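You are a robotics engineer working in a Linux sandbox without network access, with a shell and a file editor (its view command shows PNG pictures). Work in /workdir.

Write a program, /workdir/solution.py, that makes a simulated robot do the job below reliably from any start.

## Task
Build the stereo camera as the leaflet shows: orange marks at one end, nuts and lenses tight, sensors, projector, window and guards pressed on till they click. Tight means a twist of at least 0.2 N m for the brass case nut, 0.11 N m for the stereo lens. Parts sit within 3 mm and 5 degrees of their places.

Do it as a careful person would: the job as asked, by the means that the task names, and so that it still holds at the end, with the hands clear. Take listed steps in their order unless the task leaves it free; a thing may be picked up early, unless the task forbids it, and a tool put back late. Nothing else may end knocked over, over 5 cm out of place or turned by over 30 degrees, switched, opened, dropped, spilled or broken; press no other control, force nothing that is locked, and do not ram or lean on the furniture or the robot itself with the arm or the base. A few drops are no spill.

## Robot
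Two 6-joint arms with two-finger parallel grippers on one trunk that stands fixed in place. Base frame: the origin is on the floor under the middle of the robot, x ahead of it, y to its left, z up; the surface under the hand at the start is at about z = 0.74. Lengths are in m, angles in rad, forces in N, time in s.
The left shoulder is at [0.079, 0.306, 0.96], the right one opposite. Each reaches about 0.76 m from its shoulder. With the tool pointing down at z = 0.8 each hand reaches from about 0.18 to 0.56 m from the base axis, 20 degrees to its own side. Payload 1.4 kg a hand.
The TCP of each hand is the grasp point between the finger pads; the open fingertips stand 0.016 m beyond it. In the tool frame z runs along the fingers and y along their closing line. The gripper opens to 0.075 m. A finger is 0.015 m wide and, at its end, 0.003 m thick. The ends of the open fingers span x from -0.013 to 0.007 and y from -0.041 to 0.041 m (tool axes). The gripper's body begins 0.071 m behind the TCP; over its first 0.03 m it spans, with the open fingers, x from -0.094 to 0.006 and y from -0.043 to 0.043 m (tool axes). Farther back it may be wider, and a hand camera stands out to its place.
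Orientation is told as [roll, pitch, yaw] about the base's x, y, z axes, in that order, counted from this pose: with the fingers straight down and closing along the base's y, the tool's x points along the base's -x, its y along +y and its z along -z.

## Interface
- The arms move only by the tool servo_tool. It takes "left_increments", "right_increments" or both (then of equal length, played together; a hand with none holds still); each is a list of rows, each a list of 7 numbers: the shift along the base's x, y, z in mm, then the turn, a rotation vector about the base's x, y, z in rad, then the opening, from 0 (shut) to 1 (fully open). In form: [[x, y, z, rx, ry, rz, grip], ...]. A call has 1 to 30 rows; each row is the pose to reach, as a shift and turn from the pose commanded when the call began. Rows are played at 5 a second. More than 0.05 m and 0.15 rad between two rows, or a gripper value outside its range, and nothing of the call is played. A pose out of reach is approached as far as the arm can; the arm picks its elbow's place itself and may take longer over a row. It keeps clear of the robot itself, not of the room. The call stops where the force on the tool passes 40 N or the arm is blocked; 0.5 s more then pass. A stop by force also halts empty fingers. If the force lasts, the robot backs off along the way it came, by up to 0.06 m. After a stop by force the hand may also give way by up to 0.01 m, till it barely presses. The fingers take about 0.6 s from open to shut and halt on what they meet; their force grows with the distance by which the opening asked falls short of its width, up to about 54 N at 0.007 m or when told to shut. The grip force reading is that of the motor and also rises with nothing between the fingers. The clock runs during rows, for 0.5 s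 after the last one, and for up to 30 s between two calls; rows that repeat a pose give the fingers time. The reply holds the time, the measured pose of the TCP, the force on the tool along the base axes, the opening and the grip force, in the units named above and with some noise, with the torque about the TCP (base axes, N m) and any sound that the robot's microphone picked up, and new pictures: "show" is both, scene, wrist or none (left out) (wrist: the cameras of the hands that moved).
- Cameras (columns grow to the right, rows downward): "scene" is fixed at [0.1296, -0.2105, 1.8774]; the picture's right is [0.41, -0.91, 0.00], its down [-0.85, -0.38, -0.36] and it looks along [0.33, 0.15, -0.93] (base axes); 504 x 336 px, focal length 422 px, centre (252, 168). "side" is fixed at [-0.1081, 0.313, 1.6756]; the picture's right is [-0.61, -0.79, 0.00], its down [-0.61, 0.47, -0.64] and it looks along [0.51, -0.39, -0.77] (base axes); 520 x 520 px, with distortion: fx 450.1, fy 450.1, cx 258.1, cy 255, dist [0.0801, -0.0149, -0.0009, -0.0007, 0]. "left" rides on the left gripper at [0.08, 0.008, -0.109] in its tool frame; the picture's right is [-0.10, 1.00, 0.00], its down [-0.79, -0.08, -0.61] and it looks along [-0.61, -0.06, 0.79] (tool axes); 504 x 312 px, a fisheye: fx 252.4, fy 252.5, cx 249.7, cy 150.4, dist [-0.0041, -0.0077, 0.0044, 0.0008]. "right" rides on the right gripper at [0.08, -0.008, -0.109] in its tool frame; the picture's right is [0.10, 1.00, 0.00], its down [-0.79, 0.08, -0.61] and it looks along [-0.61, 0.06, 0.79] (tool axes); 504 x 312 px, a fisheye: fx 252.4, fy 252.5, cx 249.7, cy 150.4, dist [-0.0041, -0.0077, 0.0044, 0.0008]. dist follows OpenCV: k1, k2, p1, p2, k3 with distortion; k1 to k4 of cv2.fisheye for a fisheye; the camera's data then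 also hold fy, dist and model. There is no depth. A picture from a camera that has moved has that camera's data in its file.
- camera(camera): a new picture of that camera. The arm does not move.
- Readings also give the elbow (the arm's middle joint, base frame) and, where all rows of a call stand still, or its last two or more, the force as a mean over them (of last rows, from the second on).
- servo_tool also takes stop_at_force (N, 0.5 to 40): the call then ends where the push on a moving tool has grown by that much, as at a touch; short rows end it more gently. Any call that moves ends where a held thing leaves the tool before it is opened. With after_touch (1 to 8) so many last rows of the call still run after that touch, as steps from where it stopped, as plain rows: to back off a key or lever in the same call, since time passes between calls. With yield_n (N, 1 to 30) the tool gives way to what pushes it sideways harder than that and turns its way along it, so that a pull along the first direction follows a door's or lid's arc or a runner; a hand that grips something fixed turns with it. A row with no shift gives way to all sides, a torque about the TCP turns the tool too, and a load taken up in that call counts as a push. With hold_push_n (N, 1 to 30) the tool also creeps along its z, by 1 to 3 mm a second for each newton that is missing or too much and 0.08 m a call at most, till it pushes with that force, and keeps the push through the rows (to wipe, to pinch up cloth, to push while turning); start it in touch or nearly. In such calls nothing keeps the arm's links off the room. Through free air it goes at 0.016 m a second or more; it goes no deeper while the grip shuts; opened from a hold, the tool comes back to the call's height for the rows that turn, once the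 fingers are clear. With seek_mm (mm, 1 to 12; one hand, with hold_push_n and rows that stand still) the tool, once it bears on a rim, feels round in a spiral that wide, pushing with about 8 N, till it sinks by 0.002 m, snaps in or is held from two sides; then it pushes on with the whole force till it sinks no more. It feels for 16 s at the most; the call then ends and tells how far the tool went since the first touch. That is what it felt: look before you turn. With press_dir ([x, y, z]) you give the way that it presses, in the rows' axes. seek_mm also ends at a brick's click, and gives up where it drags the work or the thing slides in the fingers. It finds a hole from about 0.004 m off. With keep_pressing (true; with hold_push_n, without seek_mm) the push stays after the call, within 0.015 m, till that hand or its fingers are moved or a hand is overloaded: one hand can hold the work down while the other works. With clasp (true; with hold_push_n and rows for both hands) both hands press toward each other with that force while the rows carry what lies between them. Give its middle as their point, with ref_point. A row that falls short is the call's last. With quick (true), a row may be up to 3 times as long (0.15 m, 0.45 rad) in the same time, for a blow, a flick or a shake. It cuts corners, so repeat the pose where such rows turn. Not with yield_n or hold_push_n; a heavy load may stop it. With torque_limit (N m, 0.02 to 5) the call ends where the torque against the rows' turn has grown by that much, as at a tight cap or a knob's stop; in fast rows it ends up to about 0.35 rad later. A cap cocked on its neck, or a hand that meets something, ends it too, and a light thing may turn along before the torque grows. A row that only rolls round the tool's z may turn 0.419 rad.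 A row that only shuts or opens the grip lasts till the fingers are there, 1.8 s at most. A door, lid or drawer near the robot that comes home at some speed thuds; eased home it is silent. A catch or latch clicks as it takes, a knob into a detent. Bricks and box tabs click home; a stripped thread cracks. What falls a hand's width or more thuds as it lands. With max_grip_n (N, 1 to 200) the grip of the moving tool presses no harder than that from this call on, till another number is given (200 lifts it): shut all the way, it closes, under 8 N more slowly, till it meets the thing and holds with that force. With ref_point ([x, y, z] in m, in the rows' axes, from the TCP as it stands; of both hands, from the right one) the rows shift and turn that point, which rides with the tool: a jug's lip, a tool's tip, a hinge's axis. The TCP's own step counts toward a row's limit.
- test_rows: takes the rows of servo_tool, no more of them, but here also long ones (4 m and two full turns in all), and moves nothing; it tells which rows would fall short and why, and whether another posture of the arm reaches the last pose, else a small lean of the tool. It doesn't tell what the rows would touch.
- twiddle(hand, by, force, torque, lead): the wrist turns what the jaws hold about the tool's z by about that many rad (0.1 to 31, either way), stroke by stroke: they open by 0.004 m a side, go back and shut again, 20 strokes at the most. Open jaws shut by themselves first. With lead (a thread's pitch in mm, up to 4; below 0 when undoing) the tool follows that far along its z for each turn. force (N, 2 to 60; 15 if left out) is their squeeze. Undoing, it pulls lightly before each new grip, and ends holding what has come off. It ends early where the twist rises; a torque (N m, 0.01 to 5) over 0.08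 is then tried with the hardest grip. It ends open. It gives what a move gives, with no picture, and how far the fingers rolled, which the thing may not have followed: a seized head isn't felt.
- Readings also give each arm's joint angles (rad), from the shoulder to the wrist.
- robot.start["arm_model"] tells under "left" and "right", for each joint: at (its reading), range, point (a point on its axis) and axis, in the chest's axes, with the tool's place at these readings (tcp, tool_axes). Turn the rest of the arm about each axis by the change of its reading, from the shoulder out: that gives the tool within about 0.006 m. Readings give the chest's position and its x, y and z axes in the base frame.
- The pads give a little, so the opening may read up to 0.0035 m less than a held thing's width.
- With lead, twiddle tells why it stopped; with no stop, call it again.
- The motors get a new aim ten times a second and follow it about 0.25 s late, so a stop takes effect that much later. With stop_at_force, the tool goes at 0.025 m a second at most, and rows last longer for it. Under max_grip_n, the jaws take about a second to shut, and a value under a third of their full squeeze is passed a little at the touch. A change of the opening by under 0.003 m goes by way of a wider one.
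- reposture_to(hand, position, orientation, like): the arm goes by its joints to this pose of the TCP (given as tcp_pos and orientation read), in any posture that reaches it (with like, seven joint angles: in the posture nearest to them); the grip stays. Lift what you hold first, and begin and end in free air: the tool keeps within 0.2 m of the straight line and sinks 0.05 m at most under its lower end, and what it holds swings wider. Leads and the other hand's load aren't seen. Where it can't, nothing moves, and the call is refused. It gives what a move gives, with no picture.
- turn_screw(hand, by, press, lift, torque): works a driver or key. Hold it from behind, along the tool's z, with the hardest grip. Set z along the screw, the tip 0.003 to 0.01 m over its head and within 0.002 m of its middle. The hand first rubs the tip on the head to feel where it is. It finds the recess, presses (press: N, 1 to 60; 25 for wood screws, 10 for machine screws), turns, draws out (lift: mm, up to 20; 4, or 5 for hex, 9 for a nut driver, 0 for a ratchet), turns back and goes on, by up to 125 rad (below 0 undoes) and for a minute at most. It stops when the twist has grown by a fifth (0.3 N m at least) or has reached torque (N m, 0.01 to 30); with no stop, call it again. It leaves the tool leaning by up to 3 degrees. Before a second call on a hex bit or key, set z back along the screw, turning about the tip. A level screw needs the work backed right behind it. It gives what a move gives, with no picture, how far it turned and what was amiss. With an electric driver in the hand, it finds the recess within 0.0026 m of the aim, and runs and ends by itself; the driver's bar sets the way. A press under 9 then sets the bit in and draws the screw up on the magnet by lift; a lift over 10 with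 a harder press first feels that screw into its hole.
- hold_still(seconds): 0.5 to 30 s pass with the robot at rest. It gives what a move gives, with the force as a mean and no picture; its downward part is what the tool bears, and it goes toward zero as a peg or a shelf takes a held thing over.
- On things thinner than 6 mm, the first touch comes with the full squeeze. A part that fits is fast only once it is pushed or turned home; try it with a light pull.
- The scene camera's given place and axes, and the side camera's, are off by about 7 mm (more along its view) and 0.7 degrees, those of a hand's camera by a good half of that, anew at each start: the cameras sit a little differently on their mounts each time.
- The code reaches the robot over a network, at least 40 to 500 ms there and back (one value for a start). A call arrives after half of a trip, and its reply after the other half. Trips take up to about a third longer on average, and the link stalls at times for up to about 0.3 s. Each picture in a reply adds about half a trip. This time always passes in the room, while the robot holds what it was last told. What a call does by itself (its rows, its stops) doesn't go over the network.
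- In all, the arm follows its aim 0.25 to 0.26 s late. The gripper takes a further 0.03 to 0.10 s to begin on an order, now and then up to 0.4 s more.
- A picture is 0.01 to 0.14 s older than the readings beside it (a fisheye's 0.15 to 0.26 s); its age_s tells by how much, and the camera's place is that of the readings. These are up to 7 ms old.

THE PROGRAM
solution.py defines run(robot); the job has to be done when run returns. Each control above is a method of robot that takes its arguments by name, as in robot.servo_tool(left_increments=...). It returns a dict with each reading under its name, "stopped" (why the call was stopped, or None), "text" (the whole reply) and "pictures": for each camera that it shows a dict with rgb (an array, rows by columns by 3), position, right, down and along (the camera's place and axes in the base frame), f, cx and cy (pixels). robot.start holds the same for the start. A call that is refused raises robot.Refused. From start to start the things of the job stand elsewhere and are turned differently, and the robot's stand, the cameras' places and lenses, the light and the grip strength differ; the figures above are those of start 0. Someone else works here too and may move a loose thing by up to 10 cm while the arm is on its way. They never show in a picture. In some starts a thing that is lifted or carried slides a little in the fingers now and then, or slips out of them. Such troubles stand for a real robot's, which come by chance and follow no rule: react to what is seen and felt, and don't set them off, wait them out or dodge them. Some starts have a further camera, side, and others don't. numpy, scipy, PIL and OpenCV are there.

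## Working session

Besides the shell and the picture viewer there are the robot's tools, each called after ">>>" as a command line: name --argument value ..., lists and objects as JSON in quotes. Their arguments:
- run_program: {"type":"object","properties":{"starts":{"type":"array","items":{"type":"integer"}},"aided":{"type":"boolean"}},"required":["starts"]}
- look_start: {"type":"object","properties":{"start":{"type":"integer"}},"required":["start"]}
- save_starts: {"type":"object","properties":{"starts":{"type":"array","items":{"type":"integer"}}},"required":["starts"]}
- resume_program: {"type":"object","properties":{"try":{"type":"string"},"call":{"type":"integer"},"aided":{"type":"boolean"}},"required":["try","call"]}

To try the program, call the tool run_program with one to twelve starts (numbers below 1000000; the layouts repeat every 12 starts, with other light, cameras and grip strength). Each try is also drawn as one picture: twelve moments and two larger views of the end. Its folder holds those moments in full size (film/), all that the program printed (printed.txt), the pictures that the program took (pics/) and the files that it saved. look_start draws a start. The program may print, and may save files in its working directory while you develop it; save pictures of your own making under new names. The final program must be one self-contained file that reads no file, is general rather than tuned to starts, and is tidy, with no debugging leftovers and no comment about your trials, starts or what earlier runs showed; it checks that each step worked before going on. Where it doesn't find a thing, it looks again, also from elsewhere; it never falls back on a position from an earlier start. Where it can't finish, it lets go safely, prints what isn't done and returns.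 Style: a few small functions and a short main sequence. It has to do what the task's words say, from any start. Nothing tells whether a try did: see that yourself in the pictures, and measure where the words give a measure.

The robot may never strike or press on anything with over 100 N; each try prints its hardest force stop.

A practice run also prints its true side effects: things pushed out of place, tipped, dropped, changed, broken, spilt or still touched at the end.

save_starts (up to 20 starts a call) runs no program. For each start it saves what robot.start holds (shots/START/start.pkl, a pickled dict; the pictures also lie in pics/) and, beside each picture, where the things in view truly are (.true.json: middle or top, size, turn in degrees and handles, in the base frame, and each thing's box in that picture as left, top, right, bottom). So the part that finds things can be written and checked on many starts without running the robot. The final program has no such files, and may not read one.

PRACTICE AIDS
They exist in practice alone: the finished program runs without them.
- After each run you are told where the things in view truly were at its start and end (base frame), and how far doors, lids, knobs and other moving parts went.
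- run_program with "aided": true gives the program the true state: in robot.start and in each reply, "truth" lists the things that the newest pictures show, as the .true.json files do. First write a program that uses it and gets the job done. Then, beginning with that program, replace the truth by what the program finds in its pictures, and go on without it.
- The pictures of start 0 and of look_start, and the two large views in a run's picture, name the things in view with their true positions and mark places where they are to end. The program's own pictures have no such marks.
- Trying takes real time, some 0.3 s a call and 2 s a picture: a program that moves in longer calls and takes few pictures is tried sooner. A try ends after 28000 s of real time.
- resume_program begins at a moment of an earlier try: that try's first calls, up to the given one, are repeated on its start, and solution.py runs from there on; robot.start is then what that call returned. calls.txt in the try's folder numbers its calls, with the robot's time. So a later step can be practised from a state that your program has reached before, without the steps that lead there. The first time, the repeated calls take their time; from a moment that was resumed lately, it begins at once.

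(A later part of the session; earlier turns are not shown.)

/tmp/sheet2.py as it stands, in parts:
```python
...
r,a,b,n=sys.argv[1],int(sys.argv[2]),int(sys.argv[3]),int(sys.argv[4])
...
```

>>> run_program --starts '[4800,4801,4802,4803,4804,4805,4806,4807,4808,4809,4810,4811]' --aided false

```text
start 4800: the program ran to its end; ended at 1569 s after 641 calls; force stops 0; side effects: none; picture: runs/042_start4800/film.png
truly, at the start (base frame, m): main circuit board middle [0.634, 0.242, 0.749], turned -1.0 degrees; white spacer middle [0.34, -0.154, 0.75], turned 134.0 degrees; white spacer middle [0.417, 0.153, 0.75], turned -113.0 degrees; camera shell middle [0.618, -0.437, 0.759], turned 75.0 degrees; image sensor middle [0.411, 0.037, 0.748], turned 41.0 degrees; image sensor middle [0.554, 0.083, 0.748], turned -38.0 degrees; pattern projector middle [0.341, 0.195, 0.75], turned 105.0 degrees; projector window middle [0.402, -0.128, 0.748], turned 25.0 degrees; brass case nut middle [0.341, 0.033, 0.747], turned 69.0 degrees; stereo lens middle [0.367, -0.316, 0.76], turned -112.0 degrees; lens guard middle [0.475, -0.303, 0.764], turned 128.0 degrees; brass case nut middle [0.463, 0.311, 0.747], turned -45.0 degrees; stereo lens middle [0.341, -0.409, 0.76], turned -41.0 degrees; lens guard middle [0.461, -0.445, 0.764], turned 92.0 degrees; camera back plate middle [0.475, -0.12, 0.773], turned -90.0 degrees
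truly, at the end (base frame, m): main circuit board middle [0.475, -0.12, 0.766], turned -90.0 degrees; white spacer middle [0.476, -0.004, 0.769], turned 152.0 degrees; white spacer middle [0.475, -0.236, 0.769], turned -145.0 degrees; camera shell middle [0.474, -0.12, 0.773], turned -90.0 degrees; image sensor middle [0.476, -0.058, 0.767], turned 89.0 degrees; image sensor middle [0.475, -0.182, 0.767], turned -92.0 degrees; pattern projector middle [0.475, -0.12, 0.768], turned 88.0 degrees; projector window middle [0.474, -0.12, 0.788], turned 24.0 degrees; brass case nut middle [0.474, -0.236, 0.791], turned -4.0 degrees; stereo lens middle [0.475, -0.058, 0.807], turned -60.0 degrees; lens guard middle [0.475, -0.058, 0.808], turned 155.0 degrees; brass case nut middle [0.475, -0.004, 0.791], turned -102.0 degrees; stereo lens middle [0.474, -0.182, 0.807], turned -1.0 degrees; lens guard middle [0.474, -0.182, 0.808], turned 121.0 degrees; camera back plate middle [0.475, -0.12, 0.773], turned -90.0 degrees

start 4801: the program ran to its end; ended at 1472 s after 633 calls; force stops 0; side effects: none; picture: runs/042_start4801/film.png
truly, at the start (base frame, m): main circuit board middle [0.639, 0.336, 0.749], turned -90.0 degrees; white spacer middle [0.412, 0.359, 0.75], turned -33.0 degrees; white spacer middle [0.566, 0.374, 0.75], turned 35.0 degrees; camera shell middle [0.665, -0.266, 0.759], turned 174.0 degrees; image sensor middle [0.403, 0.229, 0.748], turned -143.0 degrees; image sensor middle [0.409, 0.42, 0.748], turned -122.0 degrees; pattern projector middle [0.515, 0.467, 0.75], turned -67.0 degrees; projector window middle [0.377, -0.128, 0.748], turned -16.0 degrees; brass case nut middle [0.458, 0.337, 0.747], turned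 -83.0 degrees; stereo lens middle [0.389, -0.204, 0.76], turned 120.0 degrees; lens guard middle [0.513, -0.18, 0.764], turned 81.0 degrees; brass case nut middle [0.342, 0.459, 0.747], turned -96.0 degrees; stereo lens middle [0.352, -0.378, 0.76], turned 114.0 degrees; lens guard middle [0.465, -0.35, 0.764], turned -87.0 degrees; camera back plate middle [0.525, 0.08, 0.773], turned -90.0 degrees
truly, at the end (base frame, m): main circuit board middle [0.525, 0.08, 0.766], turned -90.0 degrees; white spacer middle [0.524, -0.036, 0.769], turned -11.0 degrees; camera shell middle [0.524, 0.08, 0.773], turned -90.0 degrees; image sensor middle [0.525, 0.018, 0.767], turned -180.0 degrees; pattern projector middle [0.525, 0.08, 0.768], turned 179.0 degrees; projector window middle [0.524, 0.08, 0.788], turned 5.0 degrees; brass case nut middle [0.524, 0.196, 0.791], turned -121.0 degrees; stereo lens middle [0.524, 0.142, 0.807], turned 154.0 degrees; lens guard middle [0.524, 0.018, 0.808], turned 103.0 degrees; brass case nut middle [0.524, -0.036, 0.791], turned 165.0 degrees; stereo lens middle [0.524, 0.018, 0.807], turned 167.0 degrees; lens guard middle [0.524, 0.142, 0.808], turned -41.0 degrees

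start 4802: the program ran to its end; ended at 1558 s after 617 calls; force stops 0; side effects: none; picture: runs/042_start4802/film.png
truly, at the start (base frame, m): main circuit board middle [0.53, 0.014, 0.749], turned -88.0 degrees; white spacer middle [0.492, -0.148, 0.75], turned 49.0 degrees; white spacer middle [0.323, -0.032, 0.75], turned 9.0 degrees; camera shell middle [0.516, -0.408, 0.759], turned 63.0 degrees; image sensor middle [0.299, 0.037, 0.748], turned -78.0 degrees; image sensor middle [0.366, 0.131, 0.748], turned -13.0 degrees; pattern projector middle [0.37, 0.278, 0.75], turned 87.0 degrees; projector window middle [0.356, -0.359, 0.748], turned -89.0 degrees; brass case nut middle [0.217, 0.027, 0.747], turned 3.0 degrees; stereo lens middle [0.264, -0.452, 0.76], turned 134.0 degrees; lens guard middle [0.369, -0.433, 0.764], turned -58.0 degrees; brass case nut middle [0.219, 0.089, 0.747], turned 2.0 degrees; stereo lens middle [0.292, -0.548, 0.76], turned 68.0 degrees; lens guard middle [0.359, -0.539, 0.764], turned 82.0 degrees; camera back plate middle [0.425, -0.12, 0.773], turned -90.0 degrees
truly, at the end (base frame, m): main circuit board middle [0.424, -0.12, 0.766], turned -90.0 degrees; white spacer middle [0.425, -0.004, 0.769], turned 90.0 degrees; white spacer middle [0.424, -0.236, 0.769], turned -16.0 degrees; camera shell middle [0.425, -0.12, 0.773], turned -90.0 degrees; image sensor middle [0.425, -0.058, 0.767], turned 178.0 degrees; image sensor middle [0.424, -0.182, 0.767], turned -91.0 degrees; pattern projector middle [0.424, -0.12, 0.768], turned -2.0 degrees; projector window middle [0.425, -0.12, 0.788], turned -50.0 degrees; brass case nut middle [0.424, -0.236, 0.791], turned -111.0 degrees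; stereo lens middle [0.425, -0.058, 0.807], turned -121.0 degrees; lens guard middle [0.425, -0.058, 0.808], turned 6.0 degrees; brass case nut middle [0.425, -0.004, 0.791], turned 24.0 degrees; stereo lens middle [0.424, -0.182, 0.807], turned 116.0 degrees; lens guard middle [0.424, -0.182, 0.808], turned 141.0 degrees; camera back plate middle [0.425, -0.12, 0.773], turned -90.0 degrees

start 4803: the program ran to its end; ended at 1495 s after 627 calls; force stops 0; side effects: none; picture: runs/042_start4803/film.png
truly, at the start (base frame, m): main circuit board middle [0.574, 0.387, 0.749], turned 156.0 degrees; white spacer middle [0.532, 0.075, 0.75], turned 84.0 degrees; white spacer middle [0.416, -0.107, 0.75], turned 35.0 degrees; camera shell middle [0.647, -0.18, 0.759], turned 92.0 degrees; image sensor middle [0.393, 0.136, 0.748], turned 74.0 degrees; image sensor middle [0.306, 0.177, 0.748], turned 127.0 degrees; pattern projector middle [0.358, 0.288, 0.75], turned 127.0 degrees; projector window middle [0.29, -0.189, 0.748], turned -59.0 degrees; brass case nut middle [0.265, 0.233, 0.747], turned 116.0 degrees; stereo lens middle [0.413, -0.208, 0.76], turned -176.0 degrees; lens guard middle [0.473, -0.314, 0.764], turned -140.0 degrees; brass case nut middle [0.407, 0.343, 0.747], turned -173.0 degrees; stereo lens middle [0.401, -0.509, 0.76], turned -95.0 degrees; lens guard middle [0.31, -0.409, 0.764], turned 45.0 degrees; camera back plate middle [0.475, -0.02, 0.773], turned -90.0 degrees
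truly, at the end (base frame, m): main circuit board middle [0.475, -0.02, 0.766], turned -90.0 degrees; white spacer middle [0.475, -0.136, 0.769], turned 42.0 degrees; camera shell middle [0.475, -0.02, 0.773], turned -90.0 degrees; image sensor middle [0.475, -0.082, 0.767], turned -2.0 degrees; image sensor middle [0.475, 0.042, 0.767], turned -180.0 degrees; pattern projector middle [0.475, -0.02, 0.768], turned 91.0 degrees; projector window middle [0.475, -0.02, 0.788], turned -30.0 degrees; brass case nut middle [0.475, -0.136, 0.791], turned 30.0 degrees; stereo lens middle [0.475, 0.042, 0.807], turned -146.0 degrees; lens guard middle [0.475, 0.042, 0.808], turned -102.0 degrees; brass case nut middle [0.476, 0.096, 0.791], turned 123.0 degrees; stereo lens middle [0.475, -0.082, 0.807], turned -38.0 degrees; lens guard middle [0.475, -0.082, 0.808], turned 120.0 degrees

start 4804: the program ran to its end; ended at 1831 s after 716 calls; force stops 0; side effects: none; picture: runs/042_start4804/film.png
truly, at the start (base frame, m): main circuit board middle [0.695, 0.331, 0.749], turned 85.0 degrees; white spacer middle [0.368, 0.073, 0.75], turned -157.0 degrees; white spacer middle [0.536, 0.309, 0.75], turned 9.0 degrees; camera shell middle [0.462, -0.411, 0.759], turned -7.0 degrees; image sensor middle [0.447, 0.316, 0.748], turned 16.0 degrees; image sensor middle [0.485, 0.369, 0.748], turned -175.0 degrees; pattern projector middle [0.416, 0.45, 0.75], turned 175.0 degrees; projector window middle [0.379, -0.065, 0.748], turned 27.0 degrees; brass case nut middle [0.384, 0.279, 0.747], turned -17.0 degrees; stereo lens middle [0.351, -0.184, 0.76], turned 136.0 degrees; lens guard middle [0.547, -0.16, 0.764], turned -29.0 degrees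; brass case nut middle [0.333, 0.297, 0.747], turned -94.0 degrees; stereo lens middle [0.328, -0.249, 0.76], turned -134.0 degrees; lens guard middle [0.454, -0.161, 0.764], turned 148.0 degrees; camera back plate middle [0.525, 0.03, 0.773], turned -90.0 degrees
truly, at the end (base frame, m): main circuit board middle [0.525, 0.03, 0.766], turned -90.0 degrees; white spacer middle [0.524, -0.086, 0.769], turned 172.0 degrees; white spacer middle [0.525, 0.146, 0.769], turned 0.0 degrees; camera shell middle [0.525, 0.03, 0.773], turned -90.0 degrees; image sensor middle [0.525, -0.032, 0.767], turned -1.0 degrees; image sensor middle [0.525, 0.092, 0.767], turned -178.0 degrees; pattern projector middle [0.525, 0.03, 0.768], turned 89.0 degrees; projector window middle [0.525, 0.03, 0.788], turned 43.0 degrees; brass case nut middle [0.524, -0.086, 0.791], turned -77.0 degrees; stereo lens middle [0.526, 0.092, 0.807], turned 171.0 degrees; lens guard middle [0.525, -0.032, 0.808], turned -12.0 degrees; brass case nut middle [0.525, 0.146, 0.791], turned -140.0 degrees; stereo lens middle [0.525, -0.032, 0.807], turned -133.0 degrees; lens guard middle [0.526, 0.092, 0.808], turned -178.0 degrees

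start 4805: the program ran to its end; ended at 1705 s after 694 calls; force stops 0; side effects: none; picture: runs/042_start4805/film.png
truly, at the start (base frame, m): main circuit board middle [0.652, 0.217, 0.749], turned 97.0 degrees; white spacer middle [0.461, -0.006, 0.75], turned 87.0 degrees; white spacer middle [0.452, -0.047, 0.75], turned -50.0 degrees; camera shell middle [0.631, -0.223, 0.759], turned 105.0 degrees; image sensor middle [0.418, 0.327, 0.748], turned 128.0 degrees; image sensor middle [0.379, 0.217, 0.748], turned 165.0 degrees; pattern projector middle [0.548, 0.415, 0.75], turned -28.0 degrees; projector window middle [0.37, -0.152, 0.748], turned -153.0 degrees; brass case nut middle [0.456, 0.224, 0.747], turned -141.0 degrees; stereo lens middle [0.401, -0.229, 0.76], turned -113.0 degrees; lens guard middle [0.468, -0.229, 0.764], turned -98.0 degrees; brass case nut middle [0.406, 0.374, 0.747], turned -180.0 degrees; stereo lens middle [0.359, -0.284, 0.76], turned -62.0 degrees; lens guard middle [0.457, -0.315, 0.764], turned -106.0 degrees; camera back plate middle [0.525, 0.03, 0.773], turned -90.0 degrees
truly, at the end (base frame, m): main circuit board middle [0.525, 0.031, 0.766], turned -90.0 degrees; white spacer middle [0.525, -0.085, 0.769], turned 102.0 degrees; white spacer middle [0.525, 0.147, 0.769], turned -55.0 degrees; camera shell middle [0.524, 0.03, 0.773], turned -90.0 degrees; image sensor middle [0.525, -0.031, 0.767], turned 91.0 degrees; image sensor middle [0.524, 0.093, 0.767], turned -180.0 degrees; pattern projector middle [0.525, 0.031, 0.768], turned -89.0 degrees; projector window middle [0.524, 0.03, 0.788], turned -131.0 degrees; brass case nut middle [0.525, 0.146, 0.791], turned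 -168.0 degrees; stereo lens middle [0.525, 0.092, 0.807], turned -111.0 degrees; lens guard middle [0.525, 0.092, 0.808], turned -64.0 degrees; brass case nut middle [0.524, -0.086, 0.791], turned 85.0 degrees; stereo lens middle [0.524, -0.032, 0.807], turned -34.0 degrees; lens guard middle [0.524, -0.032, 0.808], turned -69.0 degrees

start 4806: the program ran to its end; ended at 1665 s after 649 calls; force stops 0; side effects: none; picture: runs/042_start4806/film.png
truly, at the start (base frame, m): main circuit board middle [0.609, 0.273, 0.749], turned -91.0 degrees; white spacer middle [0.433, 0.07, 0.75], turned -177.0 degrees; white spacer middle [0.461, 0.233, 0.75], turned 150.0 degrees; camera shell middle [0.57, -0.307, 0.759], turned 89.0 degrees; image sensor middle [0.457, 0.184, 0.748], turned -108.0 degrees; image sensor middle [0.476, 0.388, 0.748], turned -155.0 degrees; pattern projector middle [0.51, 0.457, 0.75], turned 84.0 degrees; projector window middle [0.373, -0.139, 0.748], turned -110.0 degrees; brass case nut middle [0.468, 0.121, 0.747], turned 92.0 degrees; stereo lens middle [0.394, -0.383, 0.76], turned 174.0 degrees; lens guard middle [0.423, -0.288, 0.764], turned -117.0 degrees; brass case nut middle [0.326, 0.282, 0.747], turned -26.0 degrees; stereo lens middle [0.339, -0.366, 0.76], turned 137.0 degrees; lens guard middle [0.467, -0.39, 0.764], turned -82.0 degrees; camera back plate middle [0.525, -0.02, 0.773], turned -90.0 degrees
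truly, at the end (base frame, m): main circuit board middle [0.524, -0.019, 0.766], turned -90.0 degrees; white spacer middle [0.525, 0.097, 0.769], turned -161.0 degrees; white spacer middle [0.524, -0.136, 0.769], turned 122.0 degrees; camera shell middle [0.524, -0.02, 0.773], turned -90.0 degrees; image sensor middle [0.525, 0.043, 0.767], turned -90.0 degrees; image sensor middle [0.524, -0.081, 0.767], turned -179.0 degrees; pattern projector middle [0.524, -0.019, 0.768], turned 1.0 degrees; projector window middle [0.524, -0.02, 0.788], turned -103.0 degrees; brass case nut middle [0.525, 0.096, 0.791], turned 40.0 degrees; stereo lens middle [0.524, 0.042, 0.807], turned -129.0 degrees; lens guard middle [0.524, -0.082, 0.808], turned -97.0 degrees; brass case nut middle [0.524, -0.136, 0.791], turned -158.0 degrees; stereo lens middle [0.524, -0.082, 0.807], turned 180.0 degrees; lens guard middle [0.524, 0.042, 0.808], turned -32.0 degrees

start 4807: the program ran to its end; ended at 1709 s after 725 calls; force stops 0; side effects: none; picture: runs/042_start4807/film.png
truly, at the start (base frame, m): main circuit board middle [0.691, 0.04, 0.749], turned -104.0 degrees; white spacer middle [0.385, 0.367, 0.75], turned -57.0 degrees; white spacer middle [0.425, 0.143, 0.75], turned 144.0 degrees; camera shell middle [0.712, -0.324, 0.759], turned -82.0 degrees; image sensor middle [0.544, 0.205, 0.748], turned -127.0 degrees; image sensor middle [0.554, 0.34, 0.748], turned -131.0 degrees; pattern projector middle [0.504, 0.286, 0.75], turned 74.0 degrees; projector window middle [0.379, -0.06, 0.748], turned -11.0 degrees; brass case nut middle [0.413, 0.308, 0.747], turned -98.0 degrees; stereo lens middle [0.491, -0.204, 0.76], turned -171.0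 degrees; lens guard middle [0.593, -0.261, 0.764], turned 129.0 degrees; brass case nut middle [0.535, 0.482, 0.747], turned 10.0 degrees; stereo lens middle [0.418, -0.227, 0.76], turned -24.0 degrees; lens guard middle [0.473, -0.321, 0.764], turned -97.0 degrees; camera back plate middle [0.575, 0.03, 0.773], turned -90.0 degrees
truly, at the end (base frame, m): main circuit board middle [0.575, 0.03, 0.766], turned -90.0 degrees; white spacer middle [0.575, -0.086, 0.769], turned -109.0 degrees; white spacer middle [0.575, 0.146, 0.769], turned 140.0 degrees; camera shell middle [0.575, 0.029, 0.773], turned -90.0 degrees; image sensor middle [0.575, -0.032, 0.767], turned -90.0 degrees; image sensor middle [0.575, 0.092, 0.767], turned 180.0 degrees; pattern projector middle [0.575, 0.03, 0.768], turned -1.0 degrees; projector window middle [0.575, 0.029, 0.788], turned 10.0 degrees; brass case nut middle [0.575, 0.146, 0.791], turned -142.0 degrees; stereo lens middle [0.575, 0.091, 0.807], turned -137.0 degrees; lens guard middle [0.575, 0.091, 0.808], turned 167.0 degrees; brass case nut middle [0.575, -0.086, 0.791], turned -76.0 degrees; stereo lens middle [0.575, -0.033, 0.807], turned -70.0 degrees; lens guard middle [0.575, -0.033, 0.808], turned -68.0 degrees

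start 4808: the program ran to its end; ended at 1811 s after 654 calls; force stops 0; side effects: none; picture: runs/042_start4808/film.png
truly, at the start (base frame, m): main circuit board middle [0.575, 0.051, 0.749], turned 83.0 degrees; white spacer middle [0.638, -0.064, 0.75], turned 101.0 degrees; white spacer middle [0.356, -0.027, 0.75], turned 99.0 degrees; camera shell middle [0.53, -0.454, 0.759], turned 180.0 degrees; image sensor middle [0.466, 0.099, 0.748], turned 138.0 degrees; image sensor middle [0.353, 0.122, 0.748], turned 55.0 degrees; pattern projector middle [0.554, 0.348, 0.75], turned -131.0 degrees; projector window middle [0.382, -0.194, 0.748], turned -17.0 degrees; brass case nut middle [0.413, 0.093, 0.747], turned 78.0 degrees; stereo lens middle [0.357, -0.372, 0.76], turned -158.0 degrees; lens guard middle [0.618, -0.382, 0.764], turned 6.0 degrees; brass case nut middle [0.377, 0.306, 0.747], turned -87.0 degrees; stereo lens middle [0.327, -0.498, 0.76], turned 43.0 degrees; lens guard middle [0.479, -0.529, 0.764], turned -124.0 degrees; camera back plate middle [0.475, -0.12, 0.773], turned -90.0 degrees
truly, at the end (base frame, m): main circuit board middle [0.474, -0.121, 0.766], turned -90.0 degrees; white spacer middle [0.474, -0.237, 0.769], turned 66.0 degrees; white spacer middle [0.475, -0.005, 0.769], turned 112.0 degrees; camera shell middle [0.474, -0.121, 0.773], turned -90.0 degrees; image sensor middle [0.474, -0.183, 0.767], turned 91.0 degrees; image sensor middle [0.475, -0.059, 0.767], turned -1.0 degrees; pattern projector middle [0.474, -0.121, 0.768], turned -178.0 degrees; projector window middle [0.474, -0.121, 0.788], turned -14.0 degrees; brass case nut middle [0.475, -0.004, 0.791], turned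 40.0 degrees; stereo lens middle [0.474, -0.059, 0.807], turned -105.0 degrees; lens guard middle [0.474, -0.183, 0.808], turned 40.0 degrees; brass case nut middle [0.474, -0.236, 0.791], turned 162.0 degrees; stereo lens middle [0.474, -0.183, 0.807], turned 90.0 degrees; lens guard middle [0.474, -0.059, 0.808], turned -59.0 degrees; camera back plate middle [0.475, -0.12, 0.773], turned -90.0 degrees

start 4809: the program ran to its end; ended at 1777 s after 779 calls; force stops 0; side effects: none; picture: runs/042_start4809/film.png
truly, at the start (base frame, m): main circuit board middle [0.529, 0.176, 0.749], turned -92.0 degrees; white spacer middle [0.551, -0.16, 0.75], turned 139.0 degrees; white spacer middle [0.718, 0.231, 0.75], turned 1.0 degrees; camera shell middle [0.596, -0.375, 0.759], turned -104.0 degrees; image sensor middle [0.32, -0.021, 0.748], turned -87.0 degrees; image sensor middle [0.389, 0.2, 0.748], turned 63.0 degrees; pattern projector middle [0.35, 0.296, 0.75], turned 40.0 degrees; projector window middle [0.364, -0.283, 0.748], turned -118.0 degrees; brass case nut middle [0.301, 0.223, 0.747], turned 110.0 degrees; stereo lens middle [0.409, -0.335, 0.76], turned -11.0 degrees; lens guard middle [0.472, -0.297, 0.764], turned 127.0 degrees; brass case nut middle [0.34, 0.138, 0.747], turned -137.0 degrees; stereo lens middle [0.288, -0.543, 0.76], turned 29.0 degrees; lens guard middle [0.358, -0.472, 0.764], turned -84.0 degrees; camera back plate middle [0.475, -0.12, 0.773], turned -90.0 degrees
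truly, at the end (base frame, m): main circuit board middle [0.475, -0.12, 0.766], turned -90.0 degrees; white spacer middle [0.475, -0.005, 0.769], turned 152.0 degrees; white spacer middle [0.475, -0.236, 0.769], turned -37.0 degrees; camera shell middle [0.475, -0.121, 0.773], turned -90.0 degrees; image sensor middle [0.475, -0.058, 0.767], turned -180.0 degrees; image sensor middle [0.475, -0.182, 0.767], turned -1.0 degrees; pattern projector middle [0.475, -0.12, 0.768], turned -2.0 degrees; projector window middle [0.475, -0.121, 0.788], turned -116.0 degrees; brass case nut middle [0.475, -0.237, 0.791], turned 36.0 degrees; stereo lens middle [0.475, -0.059, 0.807], turned 31.0 degrees; lens guard middle [0.475, -0.183, 0.808], turned -167.0 degrees; brass case nut middle [0.475, -0.005, 0.791], turned -177.0 degrees; stereo lens middle [0.475, -0.183, 0.807], turned 87.0 degrees; lens guard middle [0.475, -0.059, 0.808], turned -20.0 degrees; camera back plate middle [0.475, -0.121, 0.773], turned -90.0 degrees

start 4810: the program ran to its end; ended at 1653 s after 603 calls; force stops 0; side effects: none; picture: runs/042_start4810/film.png
truly, at the start (base frame, m): main circuit board middle [0.642, 0.101, 0.749], turned 87.0 degrees; white spacer middle [0.35, -0.154, 0.75], turned -154.0 degrees; white spacer middle [0.365, 0.101, 0.75], turned -142.0 degrees; camera shell middle [0.582, -0.367, 0.759], turned -97.0 degrees; image sensor middle [0.457, 0.141, 0.748], turned 155.0 degrees; image sensor middle [0.415, 0.305, 0.748], turned -74.0 degrees; pattern projector middle [0.551, 0.436, 0.75], turned 101.0 degrees; projector window middle [0.361, -0.354, 0.748], turned -80.0 degrees; brass case nut middle [0.273, 0.159, 0.747],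 turned -142.0 degrees; stereo lens middle [0.336, -0.28, 0.76], turned -7.0 degrees; lens guard middle [0.437, -0.257, 0.764], turned -135.0 degrees; brass case nut middle [0.348, 0.39, 0.747], turned -30.0 degrees; stereo lens middle [0.271, -0.456, 0.76], turned 121.0 degrees; lens guard middle [0.392, -0.44, 0.764], turned 73.0 degrees; camera back plate middle [0.475, -0.07, 0.773], turned -90.0 degrees
truly, at the end (base frame, m): main circuit board middle [0.474, -0.069, 0.766], turned -90.0 degrees; white spacer middle [0.474, 0.046, 0.769], turned -136.0 degrees; white spacer middle [0.475, -0.186, 0.769], turned -178.0 degrees; camera shell middle [0.474, -0.07, 0.773], turned -90.0 degrees; image sensor middle [0.474, -0.007, 0.767], turned -178.0 degrees; image sensor middle [0.474, -0.131, 0.767], turned -179.0 degrees; pattern projector middle [0.474, -0.069, 0.768], turned -1.0 degrees; projector window middle [0.474, -0.07, 0.788], turned -45.0 degrees; brass case nut middle [0.475, -0.186, 0.791], turned 147.0 degrees; stereo lens middle [0.474, -0.132, 0.807], turned 16.0 degrees; lens guard middle [0.474, -0.132, 0.808], turned -115.0 degrees; brass case nut middle [0.475, 0.046, 0.791], turned -110.0 degrees; stereo lens middle [0.474, -0.008, 0.807], turned -132.0 degrees; lens guard middle [0.474, -0.008, 0.808], turned 139.0 degrees; camera back plate middle [0.475, -0.07, 0.773], turned -90.0 degrees

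start 4811: the program ran to its end; ended at 1756 s after 702 calls; force stops 0; side effects: none; picture: runs/042_start4811/film.png
truly, at the start (base frame, m): main circuit board middle [0.702, 0.372, 0.749], turned -148.0 degrees; white spacer middle [0.595, 0.042, 0.75], turned -149.0 degrees; white spacer middle [0.47, 0.086, 0.75], turned 19.0 degrees; camera shell middle [0.696, -0.298, 0.759], turned 93.0 degrees; image sensor middle [0.43, 0.114, 0.748], turned -83.0 degrees; image sensor middle [0.538, 0.28, 0.748], turned 52.0 degrees; pattern projector middle [0.466, 0.363, 0.75], turned 19.0 degrees; projector window middle [0.452, -0.225, 0.748], turned -65.0 degrees; brass case nut middle [0.364, 0.195, 0.747], turned 55.0 degrees; stereo lens middle [0.384, -0.288, 0.76], turned -70.0 degrees; lens guard middle [0.59, -0.144, 0.764], turned 7.0 degrees; brass case nut middle [0.357, 0.398, 0.747], turned 44.0 degrees; stereo lens middle [0.452, -0.284, 0.76], turned 30.0 degrees; lens guard middle [0.535, -0.35, 0.764], turned 41.0 degrees
truly, at the end (base frame, m): main circuit board middle [0.524, 0.031, 0.766], turned -90.0 degrees; white spacer middle [0.525, -0.086, 0.769], turned 178.0 degrees; white spacer middle [0.525, 0.147, 0.769], turned 0.0 degrees; camera shell middle [0.524, 0.03, 0.773], turned -90.0 degrees; image sensor middle [0.524, -0.031, 0.767], turned -89.0 degrees; image sensor middle [0.525, 0.093, 0.767], turned 92.0 degrees; pattern projector middle [0.524, 0.031, 0.768], turned -1.0 degrees; projector window middle [0.524, 0.03, 0.788], turned -36.0 degrees; brass case nut middle [0.525, 0.146, 0.791], turned 26.0 degrees; stereo lens middle [0.524, -0.032, 0.807], turned -39.0 degrees; lens guard middle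 [0.524, 0.092, 0.808], turned 26.0 degrees; brass case nut middle [0.525, -0.086, 0.791], turned -48.0 degrees; stereo lens middle [0.524, 0.092, 0.807], turned 75.0 degrees; lens guard middle [0.524, -0.032, 0.808], turned 83.0 degrees
```

```bash
cd /workdir; md5sum solution.py; ls runs/042_start4801; cat runs/042_start48*/printed.txt | head; cat dev/events.py | head -40; head -5 runs/042_start4801/calls.txt | cut -c1-300; for r in runs/042_start48*; do echo $r; python dev/events.py $(basename $r) 2>&1 | cut -c1-260 | head -8; done
```

```text
d6df5bcf516ce9937a578224f2e8030a  solution.py
calls.txt
film
film.png
pics
printed.txt
solution.py
import sys,glob,json,cv2,numpy as np
for d in sorted(glob.glob(f'/workdir/runs/{sys.argv[1]}_*')):
    fs=[f for f in sorted(glob.glob(d+'/pics/*.png')) if 'left' in f or 'right' in f][2:]
    z=np.array([json.load(open(f[:-3]+'json'))['position'][2] for f in fs]); n=[int(f.split('/')[-1][:3]) for f in fs]
    first=np.argmax(z<0.9); high=[i for i in range(first,len(z)) if z[i]>1.02]
    ep=[]
    for i in high:
        if ep and i-ep[-1][1]<=4: ep[-1][1]=i
        else: ep.append([i,i])
    shut=[]
    for f,k in zip(fs,n):
        g=cv2.imread(f,0); 
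        if (np.percentile(g[185:225,228:272],80)<75): shut.append(k)
    print(d[-4:],'searches',[(n[a-1],n[a],n[b]) for a,b in ep],'dark gap',shut[:14])
1 2.5 s servo_tool
2 5.8 s servo_tool
3 9.8 s servo_tool
4 14.3 s servo_tool
5 18.4 s servo_tool
runs/042_start4800
runs/042_start4801
runs/042_start4802
runs/042_start4803
runs/042_start4804
runs/042_start4805
runs/042_start4806
runs/042_start4807
runs/042_start4808
runs/042_start4809
runs/042_start4810
runs/042_start4811
```

View /workdir/runs/042_start4801/film.png

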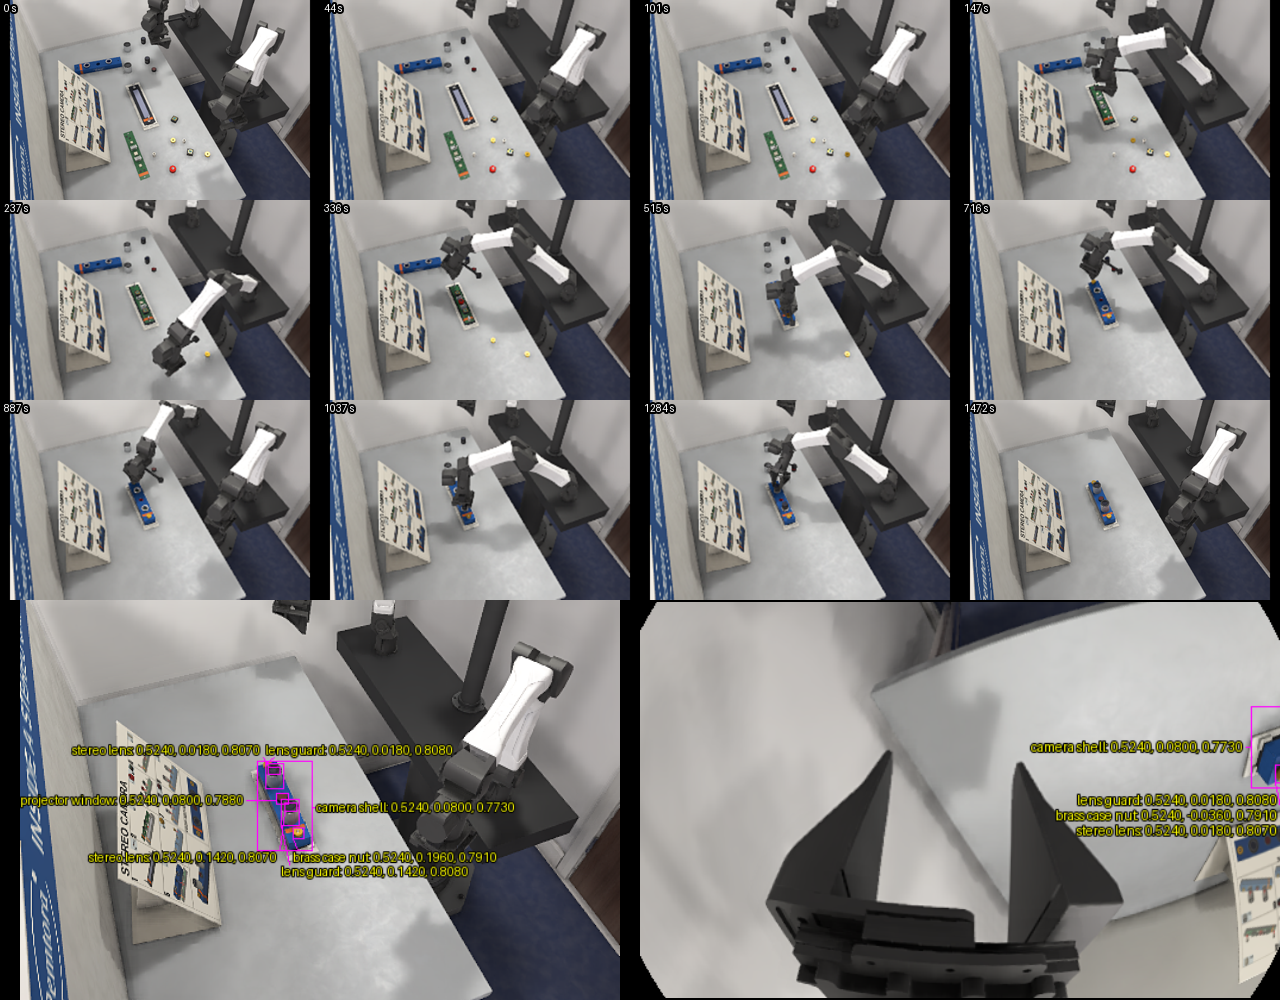

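```bash
cd /workdir; python dev/events.py 042 | cut -c1-260; cat /tmp/sheet2.py | head -20; ls runs/042_start4801/pics | wc -l; ls runs/042_start4803/pics | wc -l; python /tmp/sheet2.py runs/042_start4801 60 125 20 /tmp/a.png; python /tmp/sheet2.py runs/042_start4803 60 135 20 /tmp/b.png
```

```text
4800 searches [] dark gap [121, 122, 128, 146, 147, 154, 217, 236, 313, 380, 382]
4801 searches [] dark gap []
4802 searches [] dark gap [52, 221]
4803 searches [] dark gap [165, 166, 168, 174, 192, 251, 253]
4804 searches [(303, 306, 309)] dark gap [303]
4805 searches [(134, 135, 135)] dark gap []
4806 searches [] dark gap []
4807 searches [(573, 577, 577)] dark gap [573]
4808 searches [] dark gap [237]
4809 searches [] dark gap [102, 103, 108, 110, 301, 514, 515, 521]
4810 searches [] dark gap []
4811 searches [(128, 129, 132)] dark gap []
import sys,glob,cv2,numpy as np
r,a,b,n=sys.argv[1],int(sys.argv[2]),int(sys.argv[3]),int(sys.argv[4])
fs=[f for f in sorted(glob.glob(f'/workdir/runs/{r}/pics/*.png')) if a<=int(f.split('/')[-1][:3])<=b and ('left' in f or 'right' in f)]
fs=[fs[i] for i in np.linspace(0,len(fs)-1,min(n,len(fs))).round().astype(int)]
ims=[]
for f in fs:
    im=cv2.resize(cv2.imread(f),(252,156),interpolation=cv2.INTER_AREA); cv2.putText(im,f.split('/')[-1][:5],(3,14),0,.45,(0,255,255),1); ims.append(im)
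while len(ims)%7: ims.append(np.zeros_like(ims[0]))
cv2.imwrite(sys.argv[5],np.vstack([np.hstack(ims[i:i+7]) for i in range(0,len(ims),7)]))
476
500Traceback (most recent call last):
  File "/tmp/sheet2.py", line 9, in <module>
    cv2.imwrite(sys.argv[5],np.vstack([np.hstack(ims[i:i+7]) for i in range(0,len(ims),7)]))
                            ~~~~~~~~~^^^^^^^^^^^^^^^^^^^^^^^^^^^^^^^^^^^^^^^^^^^^^^^^^^^^^^
    return _nx.concatenate(arrs, 0, dtype=dtype, casting=casting)
           ~~~~~~~~~~~~~~~^^^^^^^^^^^^^^^^^^^^^^^^^^^^^^^^^^^^^^^
ValueError: need at least one array to concatenate
Traceback (most recent call last):
  File "/tmp/sheet2.py", line 9, in <module>
    cv2.imwrite(sys.argv[5],np.vstack([np.hstack(ims[i:i+7]) for i in range(0,len(ims),7)]))
                            ~~~~~~~~~^^^^^^^^^^^^^^^^^^^^^^^^^^^^^^^^^^^^^^^^^^^^^^^^^^^^^^
ValueError: need at least one array to concatenate
```

View /tmp/a.png

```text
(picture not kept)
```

View /tmp/b.png

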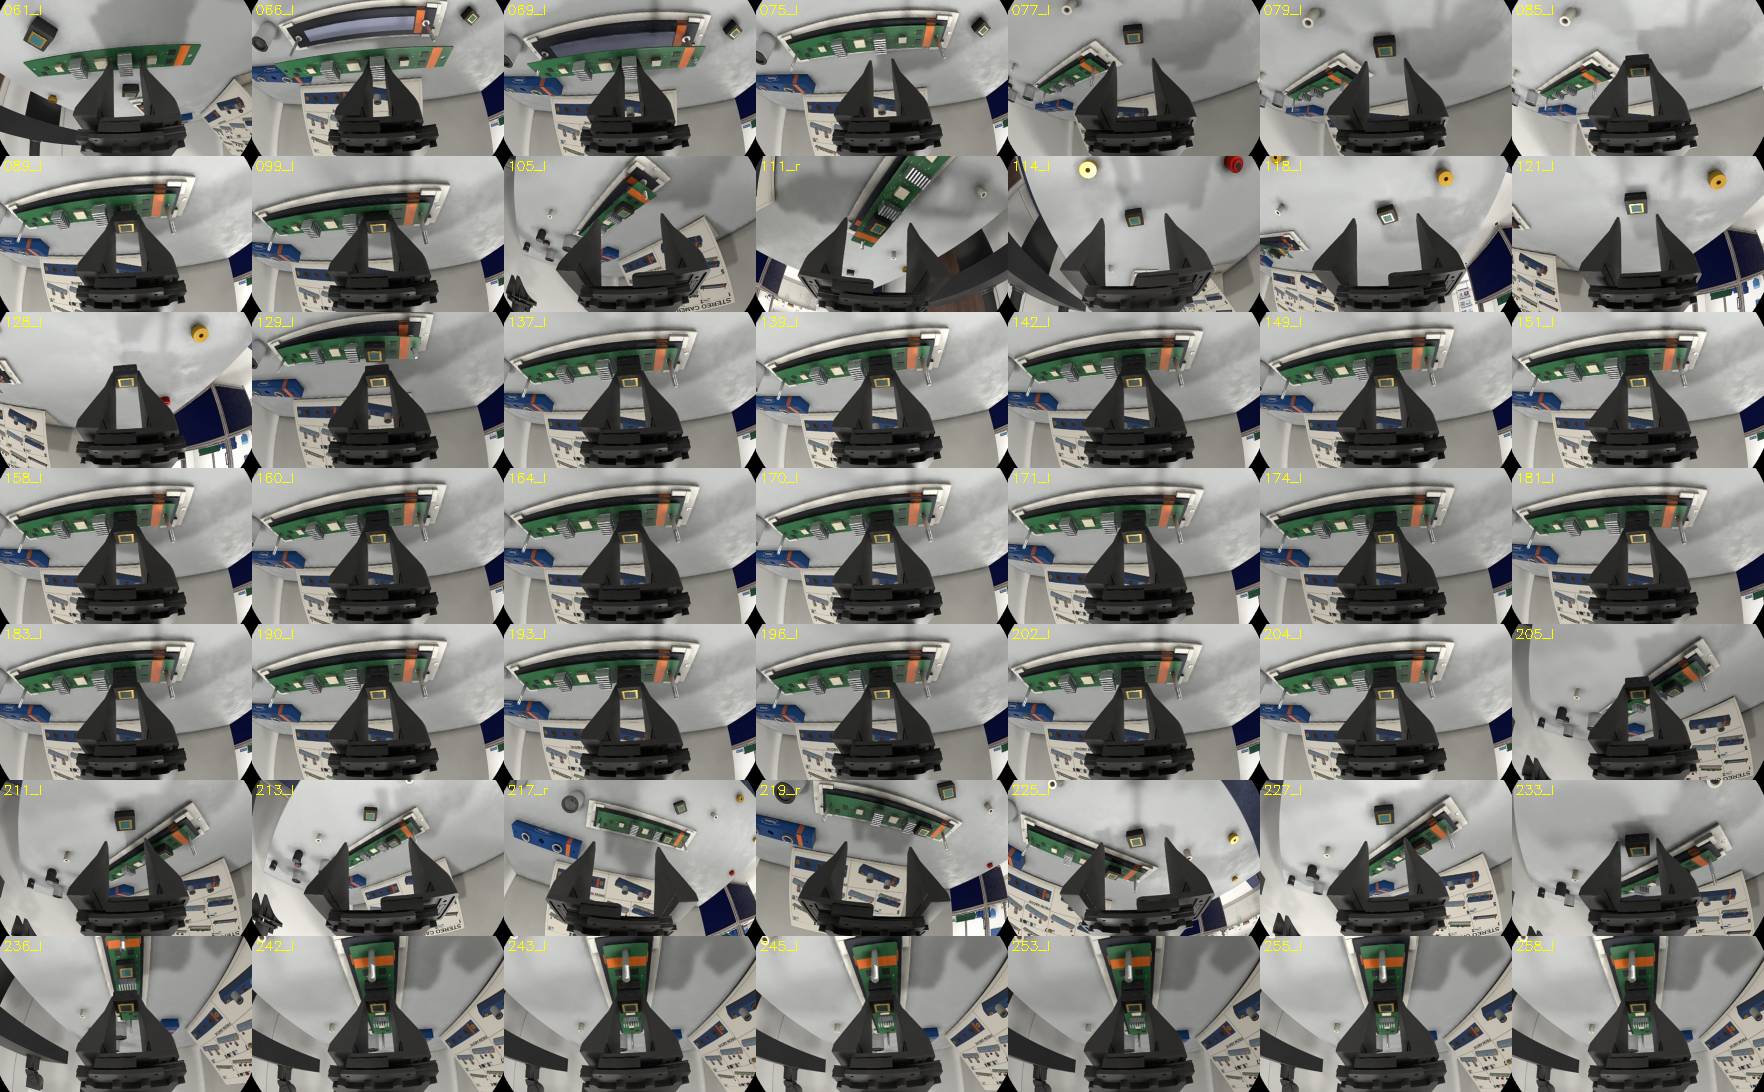

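```bash
cd /workdir; rm -f /tmp/a.png /tmp/b.png /tmp/c.png; python /tmp/sheet2.py 042_start4801 90 215 21 /tmp/a1.png; python /tmp/sheet2.py 042_start4803 130 260 21 /tmp/a2.png
python /tmp/sheet2.py 042_start4804 292 325 7 /tmp/b1.png; python /tmp/sheet2.py 042_start4805 124 150 7 /tmp/b2.png; python /tmp/sheet2.py 042_start4807 560 595 7 /tmp/b3.png; python /tmp/sheet2.py 042_start4811 118 150 7 /tmp/b4.png
python -c "
import cv2,numpy as np
cv2.imwrite('/tmp/a.png',np.vstack([cv2.imread(f'/tmp/a{i}.png') for i in (1,2)]))
cv2.imwrite('/tmp/b.png',np.vstack([cv2.imread(f'/tmp/b{i}.png') for i in (1,2,3,4)]))"
```

```text
(no output)
```

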